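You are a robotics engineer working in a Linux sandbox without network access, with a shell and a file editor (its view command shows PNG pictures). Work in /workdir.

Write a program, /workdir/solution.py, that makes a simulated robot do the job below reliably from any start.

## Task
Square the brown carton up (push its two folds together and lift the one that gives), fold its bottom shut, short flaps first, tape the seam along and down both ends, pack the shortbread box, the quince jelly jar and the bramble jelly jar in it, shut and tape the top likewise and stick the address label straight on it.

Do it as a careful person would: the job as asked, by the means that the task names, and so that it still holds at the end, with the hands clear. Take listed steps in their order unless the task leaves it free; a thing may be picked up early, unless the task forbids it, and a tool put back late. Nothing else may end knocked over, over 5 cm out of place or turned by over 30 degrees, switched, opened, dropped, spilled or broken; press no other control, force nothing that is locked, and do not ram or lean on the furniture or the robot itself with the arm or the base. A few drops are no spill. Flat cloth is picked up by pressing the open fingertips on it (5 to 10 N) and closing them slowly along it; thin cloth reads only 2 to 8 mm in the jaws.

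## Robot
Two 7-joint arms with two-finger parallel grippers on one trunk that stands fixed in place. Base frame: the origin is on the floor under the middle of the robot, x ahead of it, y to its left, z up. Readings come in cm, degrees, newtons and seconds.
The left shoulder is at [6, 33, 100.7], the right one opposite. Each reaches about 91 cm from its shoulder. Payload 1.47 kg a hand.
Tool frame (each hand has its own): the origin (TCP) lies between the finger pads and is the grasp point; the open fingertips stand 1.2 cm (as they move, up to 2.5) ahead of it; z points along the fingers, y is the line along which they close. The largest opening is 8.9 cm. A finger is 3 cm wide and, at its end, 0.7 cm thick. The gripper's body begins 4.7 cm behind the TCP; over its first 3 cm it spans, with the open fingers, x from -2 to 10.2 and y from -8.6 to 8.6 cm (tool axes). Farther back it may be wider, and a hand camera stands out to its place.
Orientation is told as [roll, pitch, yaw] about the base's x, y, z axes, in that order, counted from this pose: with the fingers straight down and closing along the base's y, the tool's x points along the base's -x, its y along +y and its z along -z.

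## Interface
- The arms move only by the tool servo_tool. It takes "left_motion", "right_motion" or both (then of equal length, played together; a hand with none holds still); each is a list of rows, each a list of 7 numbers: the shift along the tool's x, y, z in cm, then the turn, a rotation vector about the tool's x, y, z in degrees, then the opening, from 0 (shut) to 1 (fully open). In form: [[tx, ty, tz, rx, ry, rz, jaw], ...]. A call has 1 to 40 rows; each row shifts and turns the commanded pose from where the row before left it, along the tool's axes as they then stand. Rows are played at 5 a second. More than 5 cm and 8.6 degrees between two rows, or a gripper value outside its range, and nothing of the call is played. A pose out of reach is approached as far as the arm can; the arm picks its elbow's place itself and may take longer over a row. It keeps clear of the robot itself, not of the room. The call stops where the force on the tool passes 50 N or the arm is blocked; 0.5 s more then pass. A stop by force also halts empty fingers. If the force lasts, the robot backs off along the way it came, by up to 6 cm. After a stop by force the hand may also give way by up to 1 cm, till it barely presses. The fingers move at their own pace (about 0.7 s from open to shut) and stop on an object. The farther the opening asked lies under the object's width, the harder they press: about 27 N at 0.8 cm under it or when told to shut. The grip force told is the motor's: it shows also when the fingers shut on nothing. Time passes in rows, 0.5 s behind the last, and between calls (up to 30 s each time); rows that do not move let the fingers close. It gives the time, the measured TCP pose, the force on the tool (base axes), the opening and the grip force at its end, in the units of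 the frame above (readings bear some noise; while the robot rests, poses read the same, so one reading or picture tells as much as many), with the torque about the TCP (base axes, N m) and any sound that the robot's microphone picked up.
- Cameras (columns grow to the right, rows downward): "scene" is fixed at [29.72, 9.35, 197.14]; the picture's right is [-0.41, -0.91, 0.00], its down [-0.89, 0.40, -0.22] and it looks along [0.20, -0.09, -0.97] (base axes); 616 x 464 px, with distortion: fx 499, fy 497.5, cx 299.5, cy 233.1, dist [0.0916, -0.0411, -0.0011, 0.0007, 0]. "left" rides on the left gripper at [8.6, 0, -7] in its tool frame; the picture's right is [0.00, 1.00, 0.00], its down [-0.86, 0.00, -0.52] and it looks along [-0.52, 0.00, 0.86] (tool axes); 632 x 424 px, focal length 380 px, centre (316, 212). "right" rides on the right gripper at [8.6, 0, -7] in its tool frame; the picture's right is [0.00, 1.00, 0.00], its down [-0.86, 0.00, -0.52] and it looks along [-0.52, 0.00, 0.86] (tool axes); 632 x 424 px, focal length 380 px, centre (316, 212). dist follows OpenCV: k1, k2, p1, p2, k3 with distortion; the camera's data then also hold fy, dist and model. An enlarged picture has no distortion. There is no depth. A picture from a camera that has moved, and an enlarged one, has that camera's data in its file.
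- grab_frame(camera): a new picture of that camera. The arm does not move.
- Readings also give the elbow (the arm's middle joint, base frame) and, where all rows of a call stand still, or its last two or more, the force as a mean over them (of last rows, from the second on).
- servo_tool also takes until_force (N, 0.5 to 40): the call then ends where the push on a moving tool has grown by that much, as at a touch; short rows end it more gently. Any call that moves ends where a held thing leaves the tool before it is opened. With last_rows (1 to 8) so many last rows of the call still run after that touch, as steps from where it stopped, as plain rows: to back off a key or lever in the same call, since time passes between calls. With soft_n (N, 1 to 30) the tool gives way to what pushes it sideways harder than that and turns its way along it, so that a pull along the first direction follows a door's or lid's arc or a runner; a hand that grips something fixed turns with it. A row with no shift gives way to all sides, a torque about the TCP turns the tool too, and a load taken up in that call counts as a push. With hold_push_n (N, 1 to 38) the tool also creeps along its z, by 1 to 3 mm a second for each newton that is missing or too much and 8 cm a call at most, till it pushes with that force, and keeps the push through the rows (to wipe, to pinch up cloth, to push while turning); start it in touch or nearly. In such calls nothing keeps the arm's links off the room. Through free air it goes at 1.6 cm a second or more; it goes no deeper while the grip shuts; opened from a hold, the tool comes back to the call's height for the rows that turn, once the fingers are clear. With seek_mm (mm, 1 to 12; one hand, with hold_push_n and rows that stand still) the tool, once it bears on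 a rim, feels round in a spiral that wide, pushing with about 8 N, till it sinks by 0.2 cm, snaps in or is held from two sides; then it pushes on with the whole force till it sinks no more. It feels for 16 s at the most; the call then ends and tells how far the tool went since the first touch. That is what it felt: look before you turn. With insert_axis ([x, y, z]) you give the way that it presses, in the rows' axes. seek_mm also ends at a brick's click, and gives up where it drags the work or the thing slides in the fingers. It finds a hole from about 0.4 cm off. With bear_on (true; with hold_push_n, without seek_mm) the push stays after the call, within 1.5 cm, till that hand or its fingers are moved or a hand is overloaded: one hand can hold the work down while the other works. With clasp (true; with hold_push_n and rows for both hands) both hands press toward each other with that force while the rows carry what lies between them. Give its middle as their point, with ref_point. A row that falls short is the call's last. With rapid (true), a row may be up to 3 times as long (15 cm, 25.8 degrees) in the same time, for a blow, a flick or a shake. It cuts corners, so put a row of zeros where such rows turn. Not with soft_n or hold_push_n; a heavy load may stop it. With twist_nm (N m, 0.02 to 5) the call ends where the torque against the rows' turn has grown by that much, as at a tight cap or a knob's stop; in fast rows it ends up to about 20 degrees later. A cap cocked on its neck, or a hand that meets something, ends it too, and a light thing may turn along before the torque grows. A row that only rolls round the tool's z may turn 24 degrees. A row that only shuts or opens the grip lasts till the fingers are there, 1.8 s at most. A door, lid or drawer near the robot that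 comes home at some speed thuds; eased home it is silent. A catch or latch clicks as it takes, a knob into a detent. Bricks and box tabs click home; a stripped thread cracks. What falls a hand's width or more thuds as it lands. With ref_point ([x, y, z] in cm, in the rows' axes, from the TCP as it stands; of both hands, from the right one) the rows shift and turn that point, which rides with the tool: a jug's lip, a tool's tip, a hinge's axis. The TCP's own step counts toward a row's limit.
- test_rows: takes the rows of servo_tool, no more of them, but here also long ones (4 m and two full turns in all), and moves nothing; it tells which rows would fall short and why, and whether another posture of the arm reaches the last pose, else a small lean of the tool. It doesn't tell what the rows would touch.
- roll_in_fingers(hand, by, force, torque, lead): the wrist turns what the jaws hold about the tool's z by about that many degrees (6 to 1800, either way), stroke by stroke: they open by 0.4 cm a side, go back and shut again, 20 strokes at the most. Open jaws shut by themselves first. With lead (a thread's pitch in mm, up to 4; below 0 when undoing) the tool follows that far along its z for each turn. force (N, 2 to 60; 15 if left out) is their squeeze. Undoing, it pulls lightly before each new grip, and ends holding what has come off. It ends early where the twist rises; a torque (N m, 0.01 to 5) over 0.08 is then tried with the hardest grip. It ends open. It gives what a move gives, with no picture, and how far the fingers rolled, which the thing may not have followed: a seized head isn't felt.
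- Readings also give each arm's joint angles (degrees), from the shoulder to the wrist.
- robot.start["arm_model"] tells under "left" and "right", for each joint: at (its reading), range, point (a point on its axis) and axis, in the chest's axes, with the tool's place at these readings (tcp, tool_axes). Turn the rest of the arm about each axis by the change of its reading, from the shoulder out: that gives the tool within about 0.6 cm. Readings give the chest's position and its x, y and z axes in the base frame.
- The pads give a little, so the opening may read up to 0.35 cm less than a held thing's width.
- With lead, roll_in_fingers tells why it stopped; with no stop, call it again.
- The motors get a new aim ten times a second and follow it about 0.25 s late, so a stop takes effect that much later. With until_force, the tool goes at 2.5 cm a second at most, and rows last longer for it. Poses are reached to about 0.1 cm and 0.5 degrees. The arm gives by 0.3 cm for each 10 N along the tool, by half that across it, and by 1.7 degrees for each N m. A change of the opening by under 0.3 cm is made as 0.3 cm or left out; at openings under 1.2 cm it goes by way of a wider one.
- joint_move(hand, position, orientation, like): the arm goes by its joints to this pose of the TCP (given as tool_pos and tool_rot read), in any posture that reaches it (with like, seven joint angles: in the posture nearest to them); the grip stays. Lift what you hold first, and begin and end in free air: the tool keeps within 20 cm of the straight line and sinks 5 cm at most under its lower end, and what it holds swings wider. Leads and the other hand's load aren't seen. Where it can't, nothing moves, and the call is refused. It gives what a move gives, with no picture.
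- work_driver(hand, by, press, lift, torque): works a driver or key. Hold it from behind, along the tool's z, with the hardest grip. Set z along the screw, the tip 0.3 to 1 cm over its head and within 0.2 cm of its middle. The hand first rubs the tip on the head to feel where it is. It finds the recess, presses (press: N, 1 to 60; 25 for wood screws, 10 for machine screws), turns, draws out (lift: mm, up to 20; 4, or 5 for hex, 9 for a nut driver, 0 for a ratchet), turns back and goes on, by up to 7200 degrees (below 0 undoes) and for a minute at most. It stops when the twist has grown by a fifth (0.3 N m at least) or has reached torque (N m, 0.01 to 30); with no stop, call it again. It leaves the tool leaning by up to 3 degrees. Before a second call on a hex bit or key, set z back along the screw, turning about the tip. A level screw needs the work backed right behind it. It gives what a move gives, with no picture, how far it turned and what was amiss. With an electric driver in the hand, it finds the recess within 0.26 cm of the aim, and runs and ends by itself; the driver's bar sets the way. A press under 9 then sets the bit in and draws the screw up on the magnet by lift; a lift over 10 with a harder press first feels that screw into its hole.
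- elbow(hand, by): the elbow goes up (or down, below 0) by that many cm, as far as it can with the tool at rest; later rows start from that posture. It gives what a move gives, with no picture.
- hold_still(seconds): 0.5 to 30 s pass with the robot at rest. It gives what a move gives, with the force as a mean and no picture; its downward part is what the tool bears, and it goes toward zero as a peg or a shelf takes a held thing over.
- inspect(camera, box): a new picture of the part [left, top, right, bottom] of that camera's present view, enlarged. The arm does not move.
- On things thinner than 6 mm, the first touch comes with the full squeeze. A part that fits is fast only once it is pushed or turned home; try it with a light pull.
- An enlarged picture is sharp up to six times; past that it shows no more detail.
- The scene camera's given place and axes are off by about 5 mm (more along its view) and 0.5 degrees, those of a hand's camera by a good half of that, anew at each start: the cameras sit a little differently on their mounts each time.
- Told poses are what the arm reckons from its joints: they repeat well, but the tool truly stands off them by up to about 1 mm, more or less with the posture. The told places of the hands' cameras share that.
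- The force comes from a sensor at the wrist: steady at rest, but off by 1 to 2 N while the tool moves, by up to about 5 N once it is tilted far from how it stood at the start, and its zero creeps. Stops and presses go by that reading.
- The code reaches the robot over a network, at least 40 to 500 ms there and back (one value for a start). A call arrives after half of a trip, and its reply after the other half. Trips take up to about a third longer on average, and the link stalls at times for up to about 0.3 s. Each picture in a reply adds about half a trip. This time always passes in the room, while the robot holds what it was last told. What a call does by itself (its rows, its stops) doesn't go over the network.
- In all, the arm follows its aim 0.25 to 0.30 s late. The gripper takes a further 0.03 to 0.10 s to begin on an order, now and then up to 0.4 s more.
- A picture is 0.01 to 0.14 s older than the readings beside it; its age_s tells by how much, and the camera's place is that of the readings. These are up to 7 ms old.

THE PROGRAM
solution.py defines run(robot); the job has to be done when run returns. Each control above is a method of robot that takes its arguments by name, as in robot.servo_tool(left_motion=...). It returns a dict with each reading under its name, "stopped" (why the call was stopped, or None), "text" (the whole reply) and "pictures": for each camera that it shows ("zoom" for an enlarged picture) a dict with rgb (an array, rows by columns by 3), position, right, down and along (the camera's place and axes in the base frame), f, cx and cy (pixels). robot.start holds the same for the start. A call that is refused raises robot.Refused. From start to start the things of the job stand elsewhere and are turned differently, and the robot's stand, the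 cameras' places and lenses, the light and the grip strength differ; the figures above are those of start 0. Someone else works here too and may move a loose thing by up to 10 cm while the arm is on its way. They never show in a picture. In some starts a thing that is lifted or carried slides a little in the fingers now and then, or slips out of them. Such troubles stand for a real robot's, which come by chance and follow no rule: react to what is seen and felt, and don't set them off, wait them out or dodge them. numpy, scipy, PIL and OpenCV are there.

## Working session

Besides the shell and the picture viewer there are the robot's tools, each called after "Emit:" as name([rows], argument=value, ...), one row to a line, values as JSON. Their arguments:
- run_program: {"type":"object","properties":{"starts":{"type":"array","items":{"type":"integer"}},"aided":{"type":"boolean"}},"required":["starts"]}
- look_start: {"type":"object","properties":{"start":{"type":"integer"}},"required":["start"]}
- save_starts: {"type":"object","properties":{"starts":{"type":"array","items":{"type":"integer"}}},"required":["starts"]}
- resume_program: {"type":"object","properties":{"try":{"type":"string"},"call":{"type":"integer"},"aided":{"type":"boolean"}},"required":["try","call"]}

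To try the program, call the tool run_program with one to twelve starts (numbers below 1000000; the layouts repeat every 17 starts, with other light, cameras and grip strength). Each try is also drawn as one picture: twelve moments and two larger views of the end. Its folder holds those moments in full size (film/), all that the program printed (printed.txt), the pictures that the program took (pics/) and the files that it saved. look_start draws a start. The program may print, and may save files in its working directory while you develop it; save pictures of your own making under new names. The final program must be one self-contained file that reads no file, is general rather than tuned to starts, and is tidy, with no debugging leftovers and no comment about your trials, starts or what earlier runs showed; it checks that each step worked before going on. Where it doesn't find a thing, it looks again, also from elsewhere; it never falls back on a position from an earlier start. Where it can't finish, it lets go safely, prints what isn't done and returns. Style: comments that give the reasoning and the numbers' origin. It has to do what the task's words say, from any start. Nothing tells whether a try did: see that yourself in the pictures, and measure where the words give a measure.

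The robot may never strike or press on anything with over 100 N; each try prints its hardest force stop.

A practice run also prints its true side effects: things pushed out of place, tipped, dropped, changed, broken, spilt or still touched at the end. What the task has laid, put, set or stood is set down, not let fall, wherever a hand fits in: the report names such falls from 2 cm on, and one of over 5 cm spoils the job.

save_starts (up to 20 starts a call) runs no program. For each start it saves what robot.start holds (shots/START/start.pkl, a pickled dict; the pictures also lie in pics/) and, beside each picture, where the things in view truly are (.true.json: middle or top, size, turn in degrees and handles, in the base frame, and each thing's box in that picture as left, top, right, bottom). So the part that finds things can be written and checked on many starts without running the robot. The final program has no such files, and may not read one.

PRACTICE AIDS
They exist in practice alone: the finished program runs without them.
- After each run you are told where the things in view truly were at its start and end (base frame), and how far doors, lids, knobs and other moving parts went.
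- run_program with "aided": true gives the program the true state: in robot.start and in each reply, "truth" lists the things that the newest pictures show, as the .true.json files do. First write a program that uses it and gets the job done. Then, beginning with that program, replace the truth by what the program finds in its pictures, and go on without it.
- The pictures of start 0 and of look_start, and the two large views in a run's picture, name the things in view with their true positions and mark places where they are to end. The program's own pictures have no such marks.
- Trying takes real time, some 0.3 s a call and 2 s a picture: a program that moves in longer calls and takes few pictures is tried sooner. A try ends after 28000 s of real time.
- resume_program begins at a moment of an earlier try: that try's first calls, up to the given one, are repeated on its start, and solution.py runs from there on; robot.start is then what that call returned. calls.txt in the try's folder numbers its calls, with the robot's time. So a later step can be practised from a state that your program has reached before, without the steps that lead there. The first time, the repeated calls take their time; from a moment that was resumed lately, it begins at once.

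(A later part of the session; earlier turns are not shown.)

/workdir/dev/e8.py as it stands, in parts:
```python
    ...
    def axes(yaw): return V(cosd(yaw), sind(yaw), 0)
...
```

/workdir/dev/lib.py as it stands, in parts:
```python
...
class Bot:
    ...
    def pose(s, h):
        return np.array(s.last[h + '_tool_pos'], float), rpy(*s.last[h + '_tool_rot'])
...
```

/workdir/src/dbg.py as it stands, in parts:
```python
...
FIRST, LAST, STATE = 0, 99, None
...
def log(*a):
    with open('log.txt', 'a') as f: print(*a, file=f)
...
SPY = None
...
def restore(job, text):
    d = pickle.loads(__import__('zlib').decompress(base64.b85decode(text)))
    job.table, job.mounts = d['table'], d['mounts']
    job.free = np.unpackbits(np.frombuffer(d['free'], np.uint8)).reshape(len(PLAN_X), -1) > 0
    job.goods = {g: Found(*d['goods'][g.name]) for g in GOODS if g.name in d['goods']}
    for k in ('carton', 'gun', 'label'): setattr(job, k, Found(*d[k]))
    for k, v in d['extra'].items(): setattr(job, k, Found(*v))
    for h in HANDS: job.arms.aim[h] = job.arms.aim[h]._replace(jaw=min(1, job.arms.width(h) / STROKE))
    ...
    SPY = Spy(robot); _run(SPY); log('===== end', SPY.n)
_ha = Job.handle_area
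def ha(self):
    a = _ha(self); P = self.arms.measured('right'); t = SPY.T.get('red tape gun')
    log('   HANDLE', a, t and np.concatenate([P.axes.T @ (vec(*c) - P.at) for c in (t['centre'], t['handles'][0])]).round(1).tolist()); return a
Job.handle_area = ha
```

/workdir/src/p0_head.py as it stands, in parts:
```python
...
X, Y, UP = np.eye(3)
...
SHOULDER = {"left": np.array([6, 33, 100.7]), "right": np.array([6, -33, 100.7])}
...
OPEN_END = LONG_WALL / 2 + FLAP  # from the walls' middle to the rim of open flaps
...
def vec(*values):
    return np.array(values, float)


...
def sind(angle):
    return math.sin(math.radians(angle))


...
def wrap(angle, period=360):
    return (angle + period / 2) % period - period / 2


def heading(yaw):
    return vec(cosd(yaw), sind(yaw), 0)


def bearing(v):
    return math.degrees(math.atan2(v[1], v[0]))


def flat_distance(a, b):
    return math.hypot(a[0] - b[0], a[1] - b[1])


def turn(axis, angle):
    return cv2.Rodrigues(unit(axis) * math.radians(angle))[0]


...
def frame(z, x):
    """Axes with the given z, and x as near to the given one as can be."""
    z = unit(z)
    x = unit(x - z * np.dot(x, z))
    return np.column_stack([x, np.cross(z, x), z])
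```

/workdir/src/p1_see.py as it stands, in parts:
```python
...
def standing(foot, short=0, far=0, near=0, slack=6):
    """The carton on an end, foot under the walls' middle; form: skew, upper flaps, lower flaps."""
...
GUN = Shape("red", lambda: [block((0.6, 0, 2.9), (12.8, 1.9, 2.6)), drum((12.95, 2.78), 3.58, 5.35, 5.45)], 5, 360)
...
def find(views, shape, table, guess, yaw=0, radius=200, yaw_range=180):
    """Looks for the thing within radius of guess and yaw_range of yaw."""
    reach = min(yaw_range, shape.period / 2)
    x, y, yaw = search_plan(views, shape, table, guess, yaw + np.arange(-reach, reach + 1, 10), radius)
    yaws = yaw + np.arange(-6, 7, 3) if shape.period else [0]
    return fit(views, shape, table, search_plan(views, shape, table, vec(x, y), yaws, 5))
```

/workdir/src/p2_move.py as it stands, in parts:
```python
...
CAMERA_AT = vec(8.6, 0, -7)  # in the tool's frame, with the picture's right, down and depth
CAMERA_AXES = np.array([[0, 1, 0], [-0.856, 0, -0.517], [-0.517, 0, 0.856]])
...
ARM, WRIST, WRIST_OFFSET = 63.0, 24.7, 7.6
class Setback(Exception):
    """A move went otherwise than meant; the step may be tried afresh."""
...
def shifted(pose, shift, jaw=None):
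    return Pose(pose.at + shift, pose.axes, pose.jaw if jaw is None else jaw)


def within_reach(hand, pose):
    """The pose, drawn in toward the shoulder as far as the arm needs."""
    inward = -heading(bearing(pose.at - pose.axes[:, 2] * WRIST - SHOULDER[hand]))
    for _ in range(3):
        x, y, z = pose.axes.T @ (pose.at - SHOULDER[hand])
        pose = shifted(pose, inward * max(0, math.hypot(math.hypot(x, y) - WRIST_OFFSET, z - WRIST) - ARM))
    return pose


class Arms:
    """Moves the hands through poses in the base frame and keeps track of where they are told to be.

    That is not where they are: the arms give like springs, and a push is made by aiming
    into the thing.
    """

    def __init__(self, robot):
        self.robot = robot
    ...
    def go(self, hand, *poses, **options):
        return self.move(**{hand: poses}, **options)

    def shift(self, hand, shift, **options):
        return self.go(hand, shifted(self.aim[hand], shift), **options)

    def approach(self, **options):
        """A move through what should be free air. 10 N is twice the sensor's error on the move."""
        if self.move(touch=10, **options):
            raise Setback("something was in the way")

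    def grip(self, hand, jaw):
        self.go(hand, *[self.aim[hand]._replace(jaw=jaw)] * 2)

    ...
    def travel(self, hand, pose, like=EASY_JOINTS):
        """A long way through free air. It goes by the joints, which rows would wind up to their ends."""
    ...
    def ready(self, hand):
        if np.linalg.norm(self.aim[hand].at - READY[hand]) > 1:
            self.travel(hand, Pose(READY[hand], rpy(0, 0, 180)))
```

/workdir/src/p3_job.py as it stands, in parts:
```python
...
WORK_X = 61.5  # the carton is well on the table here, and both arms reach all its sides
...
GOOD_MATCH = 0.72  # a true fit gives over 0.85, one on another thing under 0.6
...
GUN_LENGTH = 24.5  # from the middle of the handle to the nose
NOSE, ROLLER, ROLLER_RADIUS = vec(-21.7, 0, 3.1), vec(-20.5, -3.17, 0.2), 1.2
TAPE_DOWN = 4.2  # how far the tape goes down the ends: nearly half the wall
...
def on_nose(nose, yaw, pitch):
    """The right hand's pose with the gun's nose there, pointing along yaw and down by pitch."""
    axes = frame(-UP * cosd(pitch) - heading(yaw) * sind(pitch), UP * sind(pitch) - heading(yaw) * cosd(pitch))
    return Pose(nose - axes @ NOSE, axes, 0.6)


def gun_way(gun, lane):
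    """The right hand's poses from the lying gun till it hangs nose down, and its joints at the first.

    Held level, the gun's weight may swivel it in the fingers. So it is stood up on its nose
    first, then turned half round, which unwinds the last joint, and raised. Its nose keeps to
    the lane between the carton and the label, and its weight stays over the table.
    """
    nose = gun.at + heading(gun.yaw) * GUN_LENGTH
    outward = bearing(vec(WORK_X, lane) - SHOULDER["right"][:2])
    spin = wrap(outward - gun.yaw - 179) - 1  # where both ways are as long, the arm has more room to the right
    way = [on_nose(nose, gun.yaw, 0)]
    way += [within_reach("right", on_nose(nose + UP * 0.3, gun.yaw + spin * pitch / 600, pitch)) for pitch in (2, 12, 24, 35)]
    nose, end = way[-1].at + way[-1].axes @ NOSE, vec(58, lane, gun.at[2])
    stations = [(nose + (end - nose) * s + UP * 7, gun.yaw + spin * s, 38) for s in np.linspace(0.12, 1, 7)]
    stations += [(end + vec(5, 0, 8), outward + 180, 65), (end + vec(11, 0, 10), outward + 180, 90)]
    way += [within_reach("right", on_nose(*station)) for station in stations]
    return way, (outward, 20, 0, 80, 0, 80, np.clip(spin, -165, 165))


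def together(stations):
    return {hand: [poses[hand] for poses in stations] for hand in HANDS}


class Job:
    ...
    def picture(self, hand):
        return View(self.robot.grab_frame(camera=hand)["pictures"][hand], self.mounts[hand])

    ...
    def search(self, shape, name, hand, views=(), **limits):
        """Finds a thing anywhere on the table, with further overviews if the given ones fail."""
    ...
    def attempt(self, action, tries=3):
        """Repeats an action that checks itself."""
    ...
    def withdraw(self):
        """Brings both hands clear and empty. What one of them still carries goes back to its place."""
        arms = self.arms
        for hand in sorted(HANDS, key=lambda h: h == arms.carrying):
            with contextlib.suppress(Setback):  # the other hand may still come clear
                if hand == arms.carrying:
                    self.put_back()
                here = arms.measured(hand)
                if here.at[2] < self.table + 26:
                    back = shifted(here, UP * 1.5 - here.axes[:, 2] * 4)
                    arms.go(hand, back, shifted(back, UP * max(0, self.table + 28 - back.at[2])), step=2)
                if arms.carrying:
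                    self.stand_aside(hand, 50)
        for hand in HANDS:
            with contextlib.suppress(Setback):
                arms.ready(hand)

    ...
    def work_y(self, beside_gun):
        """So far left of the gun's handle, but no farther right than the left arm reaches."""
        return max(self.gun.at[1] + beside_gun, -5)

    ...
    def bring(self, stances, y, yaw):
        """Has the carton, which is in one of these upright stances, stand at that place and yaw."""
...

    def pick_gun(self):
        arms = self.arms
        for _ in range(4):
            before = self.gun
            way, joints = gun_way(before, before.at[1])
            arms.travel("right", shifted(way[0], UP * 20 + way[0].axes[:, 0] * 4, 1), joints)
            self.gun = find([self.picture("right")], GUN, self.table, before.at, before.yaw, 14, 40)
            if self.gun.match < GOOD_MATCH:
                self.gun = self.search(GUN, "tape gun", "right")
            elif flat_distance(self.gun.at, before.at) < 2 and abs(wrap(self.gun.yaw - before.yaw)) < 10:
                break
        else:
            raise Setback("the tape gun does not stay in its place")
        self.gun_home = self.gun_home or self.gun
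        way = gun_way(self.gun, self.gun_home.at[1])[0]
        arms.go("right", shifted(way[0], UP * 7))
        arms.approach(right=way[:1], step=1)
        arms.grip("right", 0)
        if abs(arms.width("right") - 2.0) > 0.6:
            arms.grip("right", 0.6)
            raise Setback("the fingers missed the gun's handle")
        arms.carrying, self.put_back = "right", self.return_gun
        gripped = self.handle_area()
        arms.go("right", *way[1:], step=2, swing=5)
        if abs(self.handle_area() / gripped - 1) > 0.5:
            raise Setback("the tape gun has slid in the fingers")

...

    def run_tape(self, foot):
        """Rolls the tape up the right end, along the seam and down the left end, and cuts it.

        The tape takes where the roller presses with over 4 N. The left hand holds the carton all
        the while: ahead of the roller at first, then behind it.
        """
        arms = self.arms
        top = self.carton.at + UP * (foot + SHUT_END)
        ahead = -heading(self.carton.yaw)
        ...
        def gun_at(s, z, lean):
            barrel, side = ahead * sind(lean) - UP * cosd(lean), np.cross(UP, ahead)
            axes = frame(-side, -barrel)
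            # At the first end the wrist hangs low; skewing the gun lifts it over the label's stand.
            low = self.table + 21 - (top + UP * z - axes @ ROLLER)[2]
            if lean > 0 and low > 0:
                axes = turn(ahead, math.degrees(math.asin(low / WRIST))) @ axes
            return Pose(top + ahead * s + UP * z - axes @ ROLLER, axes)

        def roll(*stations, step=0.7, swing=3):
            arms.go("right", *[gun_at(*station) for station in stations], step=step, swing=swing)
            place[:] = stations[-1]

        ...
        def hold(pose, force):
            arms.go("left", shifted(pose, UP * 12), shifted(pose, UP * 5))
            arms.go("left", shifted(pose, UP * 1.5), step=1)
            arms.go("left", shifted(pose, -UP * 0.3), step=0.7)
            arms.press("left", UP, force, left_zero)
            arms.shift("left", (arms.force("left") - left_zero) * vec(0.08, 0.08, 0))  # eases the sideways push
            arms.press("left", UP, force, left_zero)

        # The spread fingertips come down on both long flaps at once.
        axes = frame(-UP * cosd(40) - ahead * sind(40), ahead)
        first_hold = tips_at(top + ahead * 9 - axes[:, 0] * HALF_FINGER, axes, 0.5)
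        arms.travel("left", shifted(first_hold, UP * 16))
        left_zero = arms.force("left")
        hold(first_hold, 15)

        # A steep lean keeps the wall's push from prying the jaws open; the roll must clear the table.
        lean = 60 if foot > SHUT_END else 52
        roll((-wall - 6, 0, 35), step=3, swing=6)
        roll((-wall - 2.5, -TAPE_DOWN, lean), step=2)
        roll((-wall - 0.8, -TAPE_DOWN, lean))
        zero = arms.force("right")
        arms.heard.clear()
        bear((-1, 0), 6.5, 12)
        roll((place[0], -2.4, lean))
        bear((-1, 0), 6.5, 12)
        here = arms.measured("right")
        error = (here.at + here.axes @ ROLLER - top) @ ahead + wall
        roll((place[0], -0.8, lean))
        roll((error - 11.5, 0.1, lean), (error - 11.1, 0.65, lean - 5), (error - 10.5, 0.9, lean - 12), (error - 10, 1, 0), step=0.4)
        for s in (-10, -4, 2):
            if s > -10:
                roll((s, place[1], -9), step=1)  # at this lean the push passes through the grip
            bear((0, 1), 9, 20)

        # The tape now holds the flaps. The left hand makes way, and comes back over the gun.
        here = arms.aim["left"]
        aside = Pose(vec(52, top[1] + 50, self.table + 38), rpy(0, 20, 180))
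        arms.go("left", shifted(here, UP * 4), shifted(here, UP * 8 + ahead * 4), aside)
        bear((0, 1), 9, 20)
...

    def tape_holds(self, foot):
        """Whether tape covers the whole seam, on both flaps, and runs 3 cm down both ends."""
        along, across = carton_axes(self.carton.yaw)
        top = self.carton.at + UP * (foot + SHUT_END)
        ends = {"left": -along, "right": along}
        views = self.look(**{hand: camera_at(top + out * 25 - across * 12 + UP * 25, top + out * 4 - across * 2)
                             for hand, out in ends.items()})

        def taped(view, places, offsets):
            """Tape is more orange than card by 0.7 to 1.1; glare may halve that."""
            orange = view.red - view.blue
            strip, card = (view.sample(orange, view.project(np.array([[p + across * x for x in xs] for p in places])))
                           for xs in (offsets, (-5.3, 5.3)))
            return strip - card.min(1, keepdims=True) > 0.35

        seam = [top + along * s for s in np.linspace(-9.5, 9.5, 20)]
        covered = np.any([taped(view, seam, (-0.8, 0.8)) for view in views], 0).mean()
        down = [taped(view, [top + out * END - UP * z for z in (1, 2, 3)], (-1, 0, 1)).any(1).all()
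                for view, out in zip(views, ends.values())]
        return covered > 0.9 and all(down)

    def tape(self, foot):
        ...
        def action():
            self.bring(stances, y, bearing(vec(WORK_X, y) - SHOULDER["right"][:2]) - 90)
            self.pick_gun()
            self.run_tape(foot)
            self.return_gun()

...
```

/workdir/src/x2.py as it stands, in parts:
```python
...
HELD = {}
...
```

```bash
cd /workdir; python - <<'E'
p='src/p3_job.py'; s=open(p).read()
a=s.index('def gun_way'); b=s.index('def together')
s=s[:a]+'''def gun_way(gun, home, clear=0.4):
    """The right hand's poses from the lying gun till it hangs nose down, and its joints at the first.

    The gun is nose heavy and may swivel in the fingers, so its nose stays close over the table
    until it is upright. It is turned half round, which unwinds the last joint: steeply, to keep
    the handle off the carton, and a little to the left of its home, to keep the roll off the label.
    """
    nose = gun.at + heading(gun.yaw) * GUN_LENGTH
    end = vec(58, home.at[1] + 4.5, gun.at[2] + clear)
    outward = bearing(end - SHOULDER["right"])
    spin = wrap(bearing(gun.at - SHOULDER["right"]) - gun.yaw - 179) - 1
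    way = [on_nose(nose, gun.yaw, 0)]
    way += [within_reach("right", on_nose(nose + UP * 0.4, gun.yaw + spin * pitch / 600, pitch))
            for pitch in (2, 12, 24, 35)]
    nose = (way[-1].at + way[-1].axes @ NOSE) * vec(1, 1, 0) + UP * end[2]
    spin += wrap(outward + 180 - gun.yaw - spin)
    stations = [(nose + (end - nose) * s, gun.yaw + spin * s, 36 + 21 * sind(gun.yaw + spin * s) ** 2)
                for s in np.linspace(0.12, 1, 9)]
    stations += [(end + vec(x, 0, z), outward + 180, pitch) for x, z, pitch in ((5, 0, 63), (11, 0, 90), (11, 3, 90))]
    way += [within_reach("right", on_nose(*station)) for station in stations]
    return way, (outward, 20, 0, 80, 0, 80, np.clip(spin, -165, 165))


'''+s[b:]
a=s.index('    def pick_gun'); b=s.index('    def run_tape')
s=s[:a]+'''    def find_gun(self):
        """Brings the right hand over the gun and finds it from there, until it stays where it was seen."""
        for _ in range(4):
            before = self.gun
            way, joints = gun_way(before, before)
            self.arms.travel("right", shifted(way[0], UP * 20 + way[0].axes[:, 0] * 4, 1), joints)
            found = find([self.picture("right")], GUN, self.table, before.at, before.yaw, 14, 40)
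            self.gun = found if found.match > GOOD_MATCH else self.search(GUN, "tape gun", "right")
            if self.gun is found and flat_distance(found.at, before.at) < 2 and abs(wrap(found.yaw - before.yaw)) < 10:
                return
        raise Setback("the tape gun does not stay in its place")

    def pick_gun(self):
        """Takes the gun up till it hangs nose down. Returns its roller's place in the tool's frame."""
        arms = self.arms
        self.find_gun()
        self.gun_home = self.gun_home or self.gun
        way = gun_way(self.gun, self.gun_home)[0]
        arms.go("right", shifted(way[0], UP * 7))
        arms.approach(right=way[:1], step=1)
        arms.grip("right", 0)
        if abs(arms.width("right") - 2.0) > 0.6:
            arms.grip("right", 0.6)
            raise Setback("the fingers missed the gun's handle")
        arms.carrying, self.put_back = "right", self.return_gun
        gripped, _ = self.see_handle()
        arms.go("right", *way[1:], step=2, swing=6)
        arms.shift("right", UP * 7)
        width, tail = self.see_handle()
        if abs(width / gripped - 1) > 0.08:
            raise Setback("the tape gun has swivelled in the fingers")
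        return ROLLER - X * (TAIL - tail)

    def see_handle(self):
        """The held handle's width in the picture, which grows by 2.5 percent for each degree that
        the gun swivels, and the place of its tail along the tool's x, which shows a slide."""
        view = self.picture("right")
        _, patches = cv2.connectedComponents(view.masks["red"].astype(np.uint8))
        widths = (view.masks["red"] & (patches == patches[int(view.centre[1]), int(view.centre[0])])).sum(1)
        top = np.argmax(widths > 30)
        ray = CAMERA_AXES[2] + CAMERA_AXES[1] * (top - view.centre[1]) / view.focal
        tail = (CAMERA_AT + ray * (1.2 - CAMERA_AT[2]) / ray[2])[0]  # the handle's lower edge is 1.2 ahead of the TCP
        return max(1, widths[110:130].mean()), tail if top else TAIL

    def return_gun(self):
        """Lays the gun down where it was first taken up, from wherever the hand is."""
        arms, here = self.arms, self.arms.aim["right"]
        way = gun_way(self.gun_home, self.gun_home, 4)[0]  # with room for a gun that has slid
        if flat_distance(here.at, way[-1].at) > 15 and here.axes[2, 2] > -0.5:  # it is at the carton
            high = max(here.at[2], self.table + 42)
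            arms.go("right", *[pose._replace(at=vec(*pose.at[:2], high)) for pose in (here, way[-1])], swing=6)
        else:
            way = way[:1 + np.argmax([np.trace(pose.axes.T @ here.axes) + 1e-3 * k for k, pose in enumerate(way)])]
        arms.go("right", *way[:0:-1], step=2, swing=6)
        arms.go("right", shifted(way[0], -UP * 0.5), step=0.3, touch=5)
        arms.carrying = None
        arms.grip("right", 0.6)
        arms.shift("right", UP * 22)
        arms.ready("right")
        self.gun = self.gun_home

'''+s[b:]
s=s.replace("NOSE, ROLLER, ROLLER_RADIUS = vec(-21.7, 0, 3.1), vec(-20.5, -3.17, 0.2), 1.2","NOSE, TAIL, ROLLER, ROLLER_RADIUS = vec(-21.7, 0, 3.1), 8.7, vec(-20.5, -3.17, 0.2), 1.2")
s=s.replace("def run_tape(self, foot):","def run_tape(self, foot, roller):")
a=s.index('    def run_tape'); b=s.index('    def tape_holds')
t=s[a:b].replace("@ ROLLER","@ roller")
t=t.replace('''        roll((place[0], -0.8, lean))
''','''        roll((place[0], -0.8, lean))
        if "rip" not in arms.heard:
            raise Setback("the tape did not take")
''')
s=s[:a]+t+s[b:]
s=s.replace("""            self.pick_gun()
            self.run_tape(foot)
""","""            self.run_tape(foot, self.pick_gun())
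""")
open(p,'w').write(s)
p='src/dbg.py'; s=open(p).read()
s=s.replace("Job.handle_area","Job.see_handle").replace("log('   HANDLE', a,","log('   HANDLE', np.round(a, 2).tolist(),")
open(p,'w').write(s)
E
cat > src/x3.py <<'E'
# repeated gun picks; GL = gun length offsets
def steps(self):
    restore(self, STATE[0]); SPY.n = STATE[1]
    def f():
        global GUN_LENGTH
        y = self.work_y(27.5); foot = OPEN_END
        self.bring((standing(foot, 86, 50, 50),), y, bearing(vec(WORK_X, y) - SHOULDER["right"][:2]) - 90)
        for k in range(8):
            log('=====', k)
            try:
                log('   HELD roller', self.pick_gun().round(2).tolist()); self.return_gun()
            except Setback as e:
                self.withdraw()
    return [('x', f)]
Job.steps = steps
E
src/mk from=068:2:3 x3.py
```

```text
068_start2 call 155
```

Emit:
resume_program(try="068_start2", call=155, aided=true)

```text
start 2: the program ran to its end; ended at 782 s after 156 calls; force stops 0; side effects: none; picture: runs/074_start2/film.png
truly, at the start (base frame, cm): brown carton middle [59.8, 9.5, 74.2], turned -94.0 degrees; shortbread box middle [62.1, 31.8, 76.2], turned -88.0 degrees; brown carton inside top [55.9, 9.8, 80.3], turned -94.0 degrees; quince jelly jar middle [70.6, 38.7, 77.0], turned -37.0 degrees; bramble jelly jar middle [71.6, 25.7, 77.0], turned 85.0 degrees; address label middle [65.9, -41.1, 81.5], turned -65.0 degrees; brown carton back bottom flap middle [51.3, -1.9, 75.0], turned to 0.0 degrees (shut 90.0, open 0.0); brown carton back wall middle [58.9, -2.4, 75.0], turned to 178.0 degrees (shut 90.0, open 0.0); brown carton left bottom flap middle [52.9, 14.6, 74.8], turned to 0.0 degrees (shut 90.0, open 0.0); brown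 carton front bottom flap middle [52.2, 10.1, 74.2], turned to 0.0 degrees (shut 90.0, open 0.0); brown carton back top flap middle [66.5, -3.0, 75.0], turned to 0.0 degrees (shut 90.0, open 0.0); brown carton left wall middle [60.2, 14.0, 74.8], turned to 2.0 degrees (shut 90.0, open 0.0)
truly, at the end (base frame, cm): brown carton middle [55.5, 1.8, 84.6], turned -62.0 degrees; shortbread box middle [59.9, 44.5, 76.2], turned -88.0 degrees; brown carton inside top [61.0, 4.7, 88.6], turned -62.0 degrees; quince jelly jar middle [70.6, 38.7, 77.0], turned -37.0 degrees; bramble jelly jar middle [71.6, 25.7, 77.0], turned 85.0 degrees; address label middle [65.9, -41.1, 81.5], turned -65.0 degrees; brown carton left bottom flap middle [57.4, 11.4, 89.0], turned to 86.0 degrees (shut 90.0, open 0.0); brown carton left wall middle [56.0, 14.1, 84.6], turned to 89.7 degrees (shut 90.0, open 0.0); brown carton back bottom flap middle [64.4, 6.5, 91.2], turned to 49.2 degrees (shut 90.0, open 0.0); brown carton front bottom flap middle [57.5, 2.8, 91.3], turned to 46.5 degrees (shut 90.0, open 0.0); brown carton left top flap middle [56.0, 14.1, 77.4], turned to 0.0 degrees (shut 90.0, open 0.0); label stand middle [68.4, -40.0, 77.7], turned -65.0 degrees; brown carton back wall middle [66.5, 7.6, 84.6], turned to 90.3 degrees (shut 90.0, open 0.0); brown carton right bottom flap middle [64.6, -2.0, 89.0], turned to 86.3 degrees (shut 90.0, open 0.0); brown carton right wall middle [66.0, -4.7, 84.6], turned to 89.7 degrees (shut 90.0, open 0.0); red tape gun middle [72.1, -23.6, 76.9], turned 4.0 degrees
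truly, parts that move: brown carton back bottom flap turns from 90 (shut) to 0 (open) degrees: 0 at the start, 0 to 52.1 on the way, 49.2 at the end; brown carton back wall turns from 90 (shut) to 0 (open) degrees: 178 at the start, 90.1 to 178 on the way, 90.3 at the end; brown carton left bottom flap turns from 90 (shut) to 0 (open) degrees: 0 at the start, 0 to 87.4 on the way, 86 at the end; brown carton front bottom flap turns from 90 (shut) to 0 (open) degrees: 0 at the start, 0 to 47.2 on the way, 46.5 at the end; brown carton back top flap turns from 90 (shut) to 0 (open) degrees: 0 at the start, 0 to 1.2 on the way, 1.2 at the end; brown carton left wall turns from 90 (shut) to 0 (open) degrees: 2 at the start, 2 to 89.9 on the way, 89.7 at the end; brown carton left top flap turns from 90 (shut) to 0 (open) degrees: 0 at the start, 0 to 0 on the way, 0 at the end; brown carton right wall turns from 90 (shut) to 0 (open) degrees: 88.2 at the start, 88.2 to 89.9 on the way, 89.7 at the end
The carton is packed, taped and labelled.
```

```bash
cd /workdir; src/lg 074 "HELD|HANDLE|!!|REFUSED|leant|reach|blocked|limit|thud|=====|FIT red" | cut -c1-200
```

```text
===== 0
   FIT red lv5.0 [] -> [62.54, -26.34] 4.7 [] m1.00
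   HANDLE [126.85, 8.7] [-6.6, 1.8, 0.2, 2.7, -0.0, 0.2]
!!  Dropped the right hand lost what it held ['shift:531', 'go:528', 'move:505', 'note:470']
===== 1
   FIT red lv5.0 [] -> [56.15, -22.43] -5.3 [] m0.20
   FIT red lv5.0 [] -> [78.65, -30.21] 123.2 [] m0.97
   FIT red lv5.0 [] -> [78.85, -30.23] 123.1 [] m0.93
   HANDLE [123.35, 8.7] [-6.7, 1.7, 0.3, 2.6, -0.1, 0.3]
   HANDLE [125.55, 8.7] [-6.5, 1.8, 0.5, 2.8, 0.0, 0.4]
   HELD roller [-20.5, -3.17, 0.2]
===== 2
   FIT red lv5.0 [] -> [62.7, -26.33] 4.5 [] m1.00
   HANDLE [127.8, 8.7] [-6.6, 1.8, 0.2, 2.7, 0.1, 0.2]
   HANDLE [128.75, 8.7] [-6.5, 1.8, 0.3, 2.9, 0.0, 0.2]
   HELD roller [-20.5, -3.17, 0.2]
===== 3
   FIT red lv5.0 [] -> [62.62, -26.31] 4.4 [] m0.99
   HANDLE [128.1, 8.7] [-6.7, 1.8, 0.1, 2.6, 0.0, 0.1]
   HANDLE [128.9, 8.7] [-6.5, 1.8, 0.4, 2.9, -0.0, 0.3]
   HELD roller [-20.5, -3.17, 0.2]
===== 4
   FIT red lv5.0 [] -> [62.61, -26.2] 4.4 [] m0.99
   HANDLE [128.2, 8.7] [-6.7, 1.7, 0.1, 2.5, 0.1, 0.1]
   HANDLE [128.25, 8.7] [-6.6, 1.8, 0.3, 2.7, 0.0, 0.3]
   HELD roller [-20.5, -3.17, 0.2]
===== 5
   FIT red lv5.0 [] -> [62.61, -26.19] 4.5 [] m0.99
   HANDLE [127.35, 8.7] [-6.8, 1.8, 0.2, 2.6, 0.1, 0.2]
   HANDLE [127.95, 8.7] [-6.5, 1.8, 0.4, 2.9, 0.1, 0.3]
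   HELD roller [-20.5, -3.17, 0.2]
===== 6
   FIT red lv5.0 [] -> [62.69, -26.29] 4.2 [] m0.99
   HANDLE [129.2, 8.7] [-6.7, 1.8, 0.1, 2.6, 0.0, 0.1]
   HANDLE [129.75, 8.7] [-6.6, 1.7, 0.2, 2.8, -0.0, 0.2]
   HELD roller [-20.5, -3.17, 0.2]
===== 7
   FIT red lv5.0 [] -> [62.55, -26.27] 4.5 [] m0.98
   HANDLE [127.9, 8.7] [-6.7, 1.9, 0.1, 2.7, 0.1, 0.1]
   HANDLE [123.0, 8.7] [-6.7, 1.7, 0.3, 2.7, -0.0, 0.4]
   HELD roller [-20.5, -3.17, 0.2]
===== end 311
```

```bash
cd /workdir; python - <<'E'
p='src/p3_job.py'; s=open(p).read()
s=s.replace("def gun_way(gun, home, clear=0.4):","def gun_way(gun, home):")
s=s.replace("gun.at[2] + clear)","gun.at[2] + 3.5)")
s=s.replace("gun_way(self.gun_home, self.gun_home, 4)[0]  # with room for a gun that has slid","gun_way(self.gun_home, self.gun_home)[0]")
s=s.replace("((5, 0, 63), (11, 0, 90), (11, 3, 90))","((5, 0, 63), (11, 0, 90), (11, 7, 90))")
s=s.replace("""        arms.shift("right", UP * 7)
        width, tail""","""        width, tail""")
open(p,'w').write(s)
E
sed -i 's/range(8)/range(10)/' src/x3.py; src/mk from=068:2:3 x3.py
```

```text
068_start2 call 155
```

Emit:
resume_program(try="068_start2", call=155, aided=true)

```text
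start 2: the program ran to its end; ended at 546 s after 128 calls; force stops 0; side effects: none; picture: runs/075_start2/film.png
truly, at the start (base frame, cm): brown carton middle [59.8, 9.5, 74.2], turned -94.0 degrees; shortbread box middle [62.1, 31.8, 76.2], turned -88.0 degrees; brown carton inside top [55.9, 9.8, 80.3], turned -94.0 degrees; quince jelly jar middle [70.6, 38.7, 77.0], turned -37.0 degrees; bramble jelly jar middle [71.6, 25.7, 77.0], turned 85.0 degrees; address label middle [65.9, -41.1, 81.5], turned -65.0 degrees; brown carton back bottom flap middle [51.3, -1.9, 75.0], turned to 0.0 degrees (shut 90.0, open 0.0); brown carton back wall middle [58.9, -2.4, 75.0], turned to 178.0 degrees (shut 90.0, open 0.0); brown carton left bottom flap middle [52.9, 14.6, 74.8], turned to 0.0 degrees (shut 90.0, open 0.0); brown carton front bottom flap middle [52.2, 10.1, 74.2], turned to 0.0 degrees (shut 90.0, open 0.0); brown carton back top flap middle [66.5, -3.0, 75.0], turned to 0.0 degrees (shut 90.0, open 0.0); brown carton left wall middle [60.2, 14.0, 74.8], turned to 2.0 degrees (shut 90.0, open 0.0)
truly, at the end (base frame, cm): brown carton middle [56.3, -1.6, 84.6], turned -58.0 degrees; shortbread box middle [59.9, 44.5, 76.2], turned -88.0 degrees; brown carton inside top [61.6, 1.6, 88.6], turned -58.0 degrees; quince jelly jar middle [70.6, 38.7, 77.0], turned -37.0 degrees; bramble jelly jar middle [71.6, 25.7, 77.0], turned 85.0 degrees; address label middle [65.9, -41.1, 81.5], turned -65.0 degrees; brown carton left bottom flap middle [57.5, 8.1, 89.0], turned to 86.3 degrees (shut 90.0, open 0.0); brown carton left wall middle [55.9, 10.7, 84.6], turned to 90.0 degrees (shut 90.0, open 0.0); brown carton back bottom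 flap middle [64.8, 3.7, 91.2], turned to 50.6 degrees (shut 90.0, open 0.0); brown carton right bottom flap middle [65.6, -4.8, 89.0], turned to 86.2 degrees (shut 90.0, open 0.0); label stand middle [68.4, -40.0, 77.7], turned -65.0 degrees; brown carton front bottom flap middle [58.2, -0.5, 91.3], turned to 46.9 degrees (shut 90.0, open 0.0); brown carton right wall middle [67.3, -7.4, 84.6], turned to 90.0 degrees (shut 90.0, open 0.0); brown carton left top flap middle [55.9, 10.7, 77.4], turned to 0.0 degrees (shut 90.0, open 0.0); brown carton back wall middle [66.8, 5.0, 84.6], turned to 90.0 degrees (shut 90.0, open 0.0); red tape gun middle [74.5, -15.9, 76.9], turned -125.0 degrees
truly, parts that move: brown carton back bottom flap turns from 90 (shut) to 0 (open) degrees: 0 at the start, 0 to 52.1 on the way, 50.6 at the end; brown carton back wall turns from 90 (shut) to 0 (open) degrees: 178 at the start, 90 to 178 on the way, 90 at the end; brown carton left bottom flap turns from 90 (shut) to 0 (open) degrees: 0 at the start, 0 to 87.4 on the way, 86.3 at the end; brown carton front bottom flap turns from 90 (shut) to 0 (open) degrees: 0 at the start, 0 to 47.2 on the way, 46.9 at the end; brown carton back top flap turns from 90 (shut) to 0 (open) degrees: 0 at the start, 0 to 1.2 on the way, 1.2 at the end; brown carton left wall turns from 90 (shut) to 0 (open) degrees: 2 at the start, 2 to 90 on the way, 90 at the end; brown carton left top flap turns from 90 (shut) to 0 (open) degrees: 0 at the start, 0 to 0 on the way, 0 at the end; brown carton right wall turns from 90 (shut) to 0 (open) degrees: 88.2 at the start, 88.2 to 90 on the way, 90 at the end
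The carton is packed, taped and labelled.
```

```bash
cd /workdir; src/lg 075 "HELD|HANDLE|!!|REFUSED|leant|reach|blocked|limit|thud|=====|left the" | cut -c1-200
```

```text
===== 0
   HANDLE [127.2, 8.7] [-6.7, 1.8, 0.2, 2.7, 0.0, 0.2]
186 [402] pick_gun:1275 R 69.6,-20.9,98.3 F 0,0,0 w0.0 stopped in row 11 (right hand): the held thing left the tool
!!  Dropped the right hand lost what it held ['pick_gun:1275', 'go:528', 'move:505', 'note:470']
===== 1
197 [426] pick_gun:1267 R 73.1,-9.8,90.1 F -0,0,0 w5.4 right hand out of reach, approached as far as the arm can: row 3 (row 3: the arm is stretched; short by 3.4 cm and 0.0 degrees)
198 [427] pick_gun:1267 R 73.2,-9.9,89.8 F 0,0,1 w5.4 right hand out of reach, approached as far as the arm can: row 1 (row 1: the arm is stretched; short by 3.2 cm and 0.0 degrees)
199 [428] pick_gun:1267 R 73.3,-9.9,89.5 F 0,0,1 w5.4 right hand out of reach, approached as far as the arm can: row 1 (row 1: the arm is stretched; short by 3.2 cm and 0.0 degrees)
!!  Setback the arm met something or fell short ['f:1658', 'pick_gun:1267', 'go:528', 'move:518']
200 [429] withdraw:786 R 73.0,-9.9,90.3 F -0,-0,0 w5.4 right hand out of reach, approached as far as the arm can: row 1 (row 1: the arm is stretched; short by 1.0 cm and 0.0 degrees)
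201 [430] withdraw:786 R 72.8,-10.0,90.9 F 0,0,-0 w5.4 right hand out of reach, approached as far as the arm can: row 1 (row 1: the arm is stretched; short by 0.8 cm and 0.0 degrees)
202 [431] withdraw:786 R 72.9,-10.0,91.5 F 0,0,0 w5.4 right hand out of reach, approached as far as the arm can: row 1 (row 1: the arm is stretched; short by 0.7 cm and 0.0 degrees)
===== 2
207 [439] pick_gun:1267 R 73.0,-9.9,90.3 F 0,-0,1 w5.4 right hand out of reach, approached as far as the arm can: row 3 (row 3: the arm is stretched; short by 3.5 cm and 0.0 degrees)
208 [440] pick_gun:1267 R 73.1,-9.9,90.0 F 0,0,0 w5.4 right hand out of reach, approached as far as the arm can: row 1 (row 1: the arm is stretched; short by 3.4 cm and 0.0 degrees)
209 [442] pick_gun:1267 R 73.3,-9.9,89.5 F -0,0,0 w5.4 right hand out of reach, approached as far as the arm can: row 1 (row 1: the arm is stretched; short by 3.0 cm and 0.0 degrees)
!!  Setback the arm met something or fell short ['f:1658', 'pick_gun:1267', 'go:528', 'move:518']
210 [443] withdraw:786 R 73.1,-10.0,91.2 F -0,0,0 w5.4 right hand out of reach, approached as far as the arm can: row 2 (row 2: the arm is stretched; short by 1.9 cm and 0.0 degrees)
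211 [444] withdraw:786 R 73.0,-10.0,92.0 F 0,0,-0 w5.4 right hand out of reach, approached as far as the arm can: row 1 (row 1: the arm is stretched; short by 1.0 cm and 0.0 degrees)
212 [444] withdraw:786 R 72.9,-10.1,92.5 F 0,0,0 w5.4 right hand out of reach, approached as far as the arm can: row 1 (row 1: the arm is stretched; short by 1.0 cm and 0.0 degrees)
===== 3
217 [454] pick_gun:1267 R 73.0,-9.8,90.3 F -0,0,-0 w5.4 right hand out of reach, approached as far as the arm can: row 3 (row 3: the arm is stretched; short by 3.6 cm and 0.0 degrees)
218 [455] pick_gun:1267 R 73.1,-9.8,89.9 F 0,0,0 w5.4 right hand out of reach, approached as far as the arm can: row 1 (row 1: the arm is stretched; short by 3.3 cm and 0.0 degrees)
219 [456] pick_gun:1267 R 73.2,-9.9,89.5 F -0,0,0 w5.4 right hand out of reach, approached as far as the arm can: row 1 (row 1: the arm is stretched; short by 3.2 cm and 0.0 degrees)
!!  Setback the arm met something or fell short ['f:1658', 'pick_gun:1267', 'go:528', 'move:518']
220 [457] withdraw:786 R 73.0,-9.9,90.3 F -1,1,0 w5.4 right hand out of reach, approached as far as the arm can: row 1 (row 1: the arm is stretched; short by 1.0 cm and 0.0 degrees)
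221 [458] withdraw:786 R 72.9,-9.9,91.1 F -0,-0,-0 w5.4 right hand out of reach, approached as far as the arm can: row 1 (row 1: the arm is stretched; short by 0.8 cm and 0.0 degrees)
222 [459] withdraw:786 R 72.9,-10.0,91.5 F -0,0,0 w5.4 right hand out of reach, approached as far as the arm can: row 1 (row 1: the arm is stretched; short by 1.7 cm and 1.0 degrees)
===== 4
227 [467] pick_gun:1267 R 73.1,-9.8,90.1 F -0,-0,-0 w5.4 right hand out of reach, approached as far as the arm can: row 3 (row 3: the arm is stretched; short by 3.4 cm and 0.0 degrees)
228 [468] pick_gun:1267 R 73.2,-9.9,89.8 F -0,0,0 w5.4 right hand out of reach, approached as far as the arm can: row 1 (row 1: the arm is stretched; short by 3.3 cm and 0.0 degrees)
229 [469] pick_gun:1267 R 73.3,-9.9,89.6 F -0,0,-0 w5.4 right hand out of reach, approached as far as the arm can: row 1 (row 1: the arm is stretched; short by 3.1 cm and 0.0 degrees)
!!  Setback the arm met something or fell short ['f:1658', 'pick_gun:1267', 'go:528', 'move:518']
230 [470] withdraw:786 R 73.1,-9.9,90.3 F -1,0,-0 w5.4 right hand out of reach, approached as far as the arm can: row 1 (row 1: the arm is stretched; short by 1.0 cm and 0.0 degrees)
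231 [471] withdraw:786 R 73.0,-10.0,91.1 F 0,0,-0 w5.4 right hand out of reach, approached as far as the arm can: row 1 (row 1: the arm is stretched; short by 0.8 cm and 0.0 degrees)
232 [472] withdraw:786 R 73.0,-10.0,91.3 F 0,0,-0 w5.4 right hand out of reach, approached as far as the arm can: row 1 (row 1: the arm is stretched; short by 0.9 cm and 0.0 degrees)
===== 5
237 [482] pick_gun:1267 R 73.0,-9.7,90.4 F 0,0,0 w5.4 right hand out of reach, approached as far as the arm can: row 3 (row 3: the arm is stretched; short by 3.6 cm and 0.0 degrees)
238 [483] pick_gun:1267 R 73.1,-9.8,89.9 F -1,0,-0 w5.4 right hand out of reach, approached as far as the arm can: row 1 (row 1: the arm is stretched; short by 3.3 cm and 0.0 degrees)
239 [484] pick_gun:1267 R 73.2,-9.8,89.5 F -1,-0,-0 w5.4 right hand out of reach, approached as far as the arm can: row 1 (row 1: the arm is stretched; short by 3.1 cm and 0.0 degrees)
!!  Setback the arm met something or fell short ['f:1658', 'pick_gun:1267', 'go:528', 'move:518']
240 [485] withdraw:786 R 73.1,-9.9,90.3 F -1,-0,-0 w5.4 right hand out of reach, approached as far as the arm can: row 1 (row 1: the arm is stretched; short by 1.0 cm and 0.0 degrees)
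241 [486] withdraw:786 R 72.9,-9.9,91.0 F -0,0,-0 w5.4 right hand out of reach, approached as far as the arm can: row 1 (row 1: the arm is stretched; short by 0.8 cm and 0.0 degrees)
242 [487] withdraw:786 R 72.9,-9.9,91.3 F -0,0,-1 w5.4 right hand out of reach, approached as far as the arm can: row 1 (row 1: the arm is stretched; short by 0.7 cm and 0.0 degrees)
===== 6
247 [495] pick_gun:1267 R 73.0,-9.8,90.2 F 0,0,-0 w5.4 right hand out of reach, approached as far as the arm can: row 3 (row 3: the arm is stretched; short by 3.5 cm and 0.0 degrees)
248 [496] pick_gun:1267 R 73.2,-9.8,89.8 F -0,-0,-0 w5.4 right hand out of reach, approached as far as the arm can: row 1 (row 1: the arm is stretched; short by 3.3 cm and 0.0 degrees)
249 [497] pick_gun:1267 R 73.3,-9.9,89.2 F -0,0,-0 w5.4 right hand out of reach, approached as far as the arm can: row 1 (row 1: the arm is stretched; short by 2.9 cm and 0.0 degrees)
!!  Setback the arm met something or fell short ['f:1658', 'pick_gun:1267', 'go:528', 'move:518']
250 [498] withdraw:786 R 73.2,-9.9,90.2 F -1,0,-1 w5.4 right hand out of reach, approached as far as the arm can: row 1 (row 1: the arm is stretched; short by 0.9 cm and 0.0 degrees)
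251 [499] withdraw:786 R 73.1,-10.0,90.8 F -0,0,-0 w5.4 right hand out of reach, approached as far as the arm can: row 1 (row 1: the arm is stretched; short by 0.6 cm and 0.0 degrees)
252 [500] withdraw:786 R 73.1,-10.0,91.2 F -0,0,-0 w5.4 right hand out of reach, approached as far as the arm can: row 1 (row 1: the arm is stretched; short by 1.8 cm and 0.0 degrees)
===== 7
257 [510] pick_gun:1267 R 73.0,-9.8,90.0 F -0,0,-1 w5.4 right hand out of reach, approached as far as the arm can: row 3 (row 3: the arm is stretched; short by 3.4 cm and 0.0 degrees)
258 [511] pick_gun:1267 R 73.1,-9.9,89.6 F -1,0,-0 w5.4 right hand out of reach, approached as far as the arm can: row 1 (row 1: the arm is stretched; short by 3.2 cm and 0.0 degrees)
259 [512] pick_gun:1267 R 73.2,-9.8,89.3 F -1,-0,-0 w5.4 right hand out of reach, approached as far as the arm can: row 1 (row 1: the arm is stretched; short by 3.1 cm and 0.0 degrees)
!!  Setback the arm met something or fell short ['f:1658', 'pick_gun:1267', 'go:528', 'move:518']
260 [513] withdraw:786 R 73.1,-9.8,90.3 F -0,0,-0 w5.4 right hand out of reach, approached as far as the arm can: row 1 (row 1: the arm is stretched; short by 1.0 cm and 0.0 degrees)
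261 [514] withdraw:786 R 72.9,-9.9,90.9 F -0,0,-1 w5.4 right hand out of reach, approached as far as the arm can: row 1 (row 1: the arm is stretched; short by 0.8 cm and 0.0 degrees)
262 [515] withdraw:786 R 72.9,-9.9,91.3 F -0,-0,-1 w5.4 right hand out of reach, approached as far as the arm can: row 1 (row 1: the arm is stretched; short by 0.7 cm and 0.0 degrees)
===== 8
267 [525] pick_gun:1267 R 73.0,-9.8,90.2 F 0,-0,-1 w5.4 right hand out of reach, approached as far as the arm can: row 3 (row 3: the arm is stretched; short by 3.5 cm and 0.0 degrees)
268 [526] pick_gun:1267 R 73.3,-9.8,89.7 F -0,0,-0 w5.4 right hand out of reach, approached as far as the arm can: row 1 (row 1: the arm is stretched; short by 3.1 cm and 0.0 degrees)
269 [527] pick_gun:1267 R 73.2,-9.8,89.4 F -0,0,-1 w5.4 right hand out of reach, approached as far as the arm can: row 1 (row 1: the arm is stretched; short by 3.1 cm and 0.0 degrees)
!!  Setback the arm met something or fell short ['f:1658', 'pick_gun:1267', 'go:528', 'move:518']
270 [528] withdraw:786 R 73.1,-9.9,90.3 F -0,0,-1 w5.4 right hand out of reach, approached as far as the arm can: row 1 (row 1: the arm is stretched; short by 1.0 cm and 0.0 degrees)
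271 [529] withdraw:786 R 73.0,-10.0,90.9 F -0,0,0 w5.4 right hand out of reach, approached as far as the arm can: row 1 (row 1: the arm is stretched; short by 0.8 cm and 0.0 degrees)
272 [530] withdraw:786 R 72.9,-9.9,91.4 F -0,0,-1 w5.4 right hand out of reach, approached as far as the arm can: row 1 (row 1: the arm is stretched; short by 0.6 cm and 0.0 degrees)
===== 9
277 [538] pick_gun:1267 R 73.3,-9.9,89.7 F -0,0,-1 w5.4 right hand out of reach, approached as far as the arm can: row 3 (row 3: the arm is stretched; short by 2.9 cm and 0.0 degrees)
278 [539] pick_gun:1267 R 73.4,-10.0,89.3 F -0,0,-0 w5.4 right hand out of reach, approached as far as the arm can: row 1 (row 1: the arm is stretched; short by 3.0 cm and 0.0 degrees)
279 [540] pick_gun:1267 R 73.4,-9.9,89.0 F 0,-0,0 w5.4 right hand out of reach, approached as far as the arm can: row 1 (row 1: the arm is stretched; short by 2.9 cm and 0.0 degrees)
!!  Setback the arm met something or fell short ['f:1658', 'pick_gun:1267', 'go:528', 'move:518']
280 [541] withdraw:786 R 73.4,-9.9,90.0 F -0,0,-1 w5.4 right hand out of reach, approached as far as the arm can: row 1 (row 1: the arm is stretched; short by 0.8 cm and 0.0 degrees)
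281 [542] withdraw:786 R 73.2,-10.1,90.6 F -0,0,-0 w5.4 right hand out of reach, approached as far as the arm can: row 1 (row 1: the arm is stretched; short by 0.7 cm and 0.0 degrees)
282 [543] withdraw:786 R 73.1,-10.0,91.0 F -0,-0,-0 w5.4 right hand out of reach, approached as far as the arm can: row 1 (row 1: the arm is stretched; short by 1.7 cm and 0.0 degrees)
===== end 283
```

```bash
cd /workdir
python - <<'E'
p='src/p2_move.py'; s=open(p).read()
a=s.index('def within_reach'); b=s.index('class Arms')
s=s[:a]+'''def beyond_reach(hand, pose):
    x, y, z = pose.axes.T @ (pose.at - SHOULDER[hand])
    return max(0, math.hypot(math.hypot(x, y) - WRIST_OFFSET, z - WRIST) - ARM)


def within_reach(hand, pose):
    """The pose, drawn in toward the shoulder as far as the arm needs."""
    inward = -heading(bearing(pose.at - pose.axes[:, 2] * WRIST - SHOULDER[hand]))
    for _ in range(3):
        pose = shifted(pose, inward * beyond_reach(hand, pose))
    return pose


def leant(hand, pose):
    """The pose, with the wrist tipped toward the shoulder as far as the arm needs, and that angle."""
    axis = np.cross(pose.at - SHOULDER[hand], UP)
    for angle in range(46):
        tipped = pose._replace(axes=turn(axis, angle) @ pose.axes)
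        if not beyond_reach(hand, tipped):
            break
    return tipped, angle


'''+s[b:]
open(p,'w').write(s)
p='src/p3_job.py'; s=open(p).read()
s=s.replace('''        arms.go("right", shifted(way[0], UP * 7))
        arms.approach(right=way[:1], step=1)
''','''        grasp, lean = leant("right", way[0])
        arms.go("right", within_reach("right", shifted(grasp, -grasp.axes[:, 2] * 7)))
        arms.approach(right=[grasp], step=1)
''')
s=s.replace('''        arms.go("right", *way[1:], step=2, swing=6)
        width, tail = self.see_handle()
        if abs(width / gripped - 1) > 0.08:
            raise Setback("the tape gun has swivelled in the fingers")''','''        arms.go("right", *way[1:], step=3)
        width, tail = self.see_handle()
        if lean > 1 or abs(width / gripped - 1) > 0.08:
            raise Setback("the tape gun sits askew in the fingers")''')
s=s.replace('''arms.go("right", *way[:0:-1], step=2, swing=6)''','''arms.go("right", *way[:0:-1], step=3)''')
s=s.replace('''                    arms.go(hand, back, shifted(back, UP * max(0, self.table + 28 - back.at[2])), step=2)''','''                    high = shifted(back, UP * max(0, self.table + 28 - back.at[2]))
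                    arms.go(hand, within_reach(hand, back), within_reach(hand, high), step=2)''')
s=s.replace('''        hold(first_hold, 15)
''','''        hold(first_hold, 15)
        self.picture("left")
''')
open(p,'w').write(s)
E
sed -i 's/range(10)/range(3)/' src/x3.py; src/mk from=068:2:3 x3.py; grep -n "pick_gun\|ready" runs/075_start2/log.txt | head -3; src/lg 075 186 196 | cut -c1-150; head -3 runs/075_start2/calls.txt
```

```text
068_start2 call 155
32:181 [384] pick_gun:1267 R 65.4,-26.3,84.1 F 0,0,0 w5.4 j -2,32,10,94,-7,54,-174
33:182 [387] pick_gun:1268 R 65.4,-26.2,77.1 F -0,0,0 w5.4 j -4,39,12,96,-10,46,-172
34:183 [389] pick_gun:1269 R 65.4,-26.2,77.1 F -2,-0,3 w2.2 j -4,39,12,96,-10,46,-172
186 [402] pick_gun:1275 R 69.6,-20.9,98.3 F 0,0,0 w0.0 stopped in row 11 (right hand): the held thing left the tool
!!  Dropped the right hand lost what it held ['pick_gun:1275', 'go:528', 'move:505', 'note:470']
187 [404] withdraw:786 R 66.0,-21.6,102.0 F 0,1,-0 w0.0
188 [407] withdraw:791 R 55.1,-31.0,106.0 F 0,0,-0 w0.0
===== 1
189 [412] find_gun:1254 R 61.4,-26.5,97.0 F -0,0,0 w0.0
190 [413] find_gun:1254 R 61.4,-26.5,97.0 F 0,0,0 w8.9
191 PIC v191_right find_gun:1255
   FIT red lv5.0 [] -> [60.86, -24.78] 11.8 [] m0.24
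192 [419] search:694 R 46.8,-30.0,112.9 F 0,1,0 w8.9
193 PIC v193_right search:694
194 [421] search:694 R 55.0,-31.0,106.0 F -0,0,0 w8.9
   FIT red lv5.0 [] -> [78.31, -7.3] -126.1 [] m0.92
195 [424] find_gun:1254 R 68.9,-9.9,97.0 F -0,0,0 w8.9
196 PIC v196_right find_gun:1255
   FIT red lv5.0 [] -> [78.58, -7.29] -126.2 [] m0.93
1 3.7 s joint_move
2 7.6 s joint_move
3 9.5 s joint_move
```

```bash
cd /workdir; cat > src/x3.py <<'E'
# pick up a fallen gun, then go on with taping
_st = Job.steps
def steps(self):
    st = _st(self); self.gun_home = self.gun
    def f():
        self.attempt(lambda: (self.pick_gun(), self.return_gun()))
    return [('x', f)] + st
Job.steps = steps
E
src/mk from=068:2:3 last=3 x3.py
```

```text
068_start2 call 155
```

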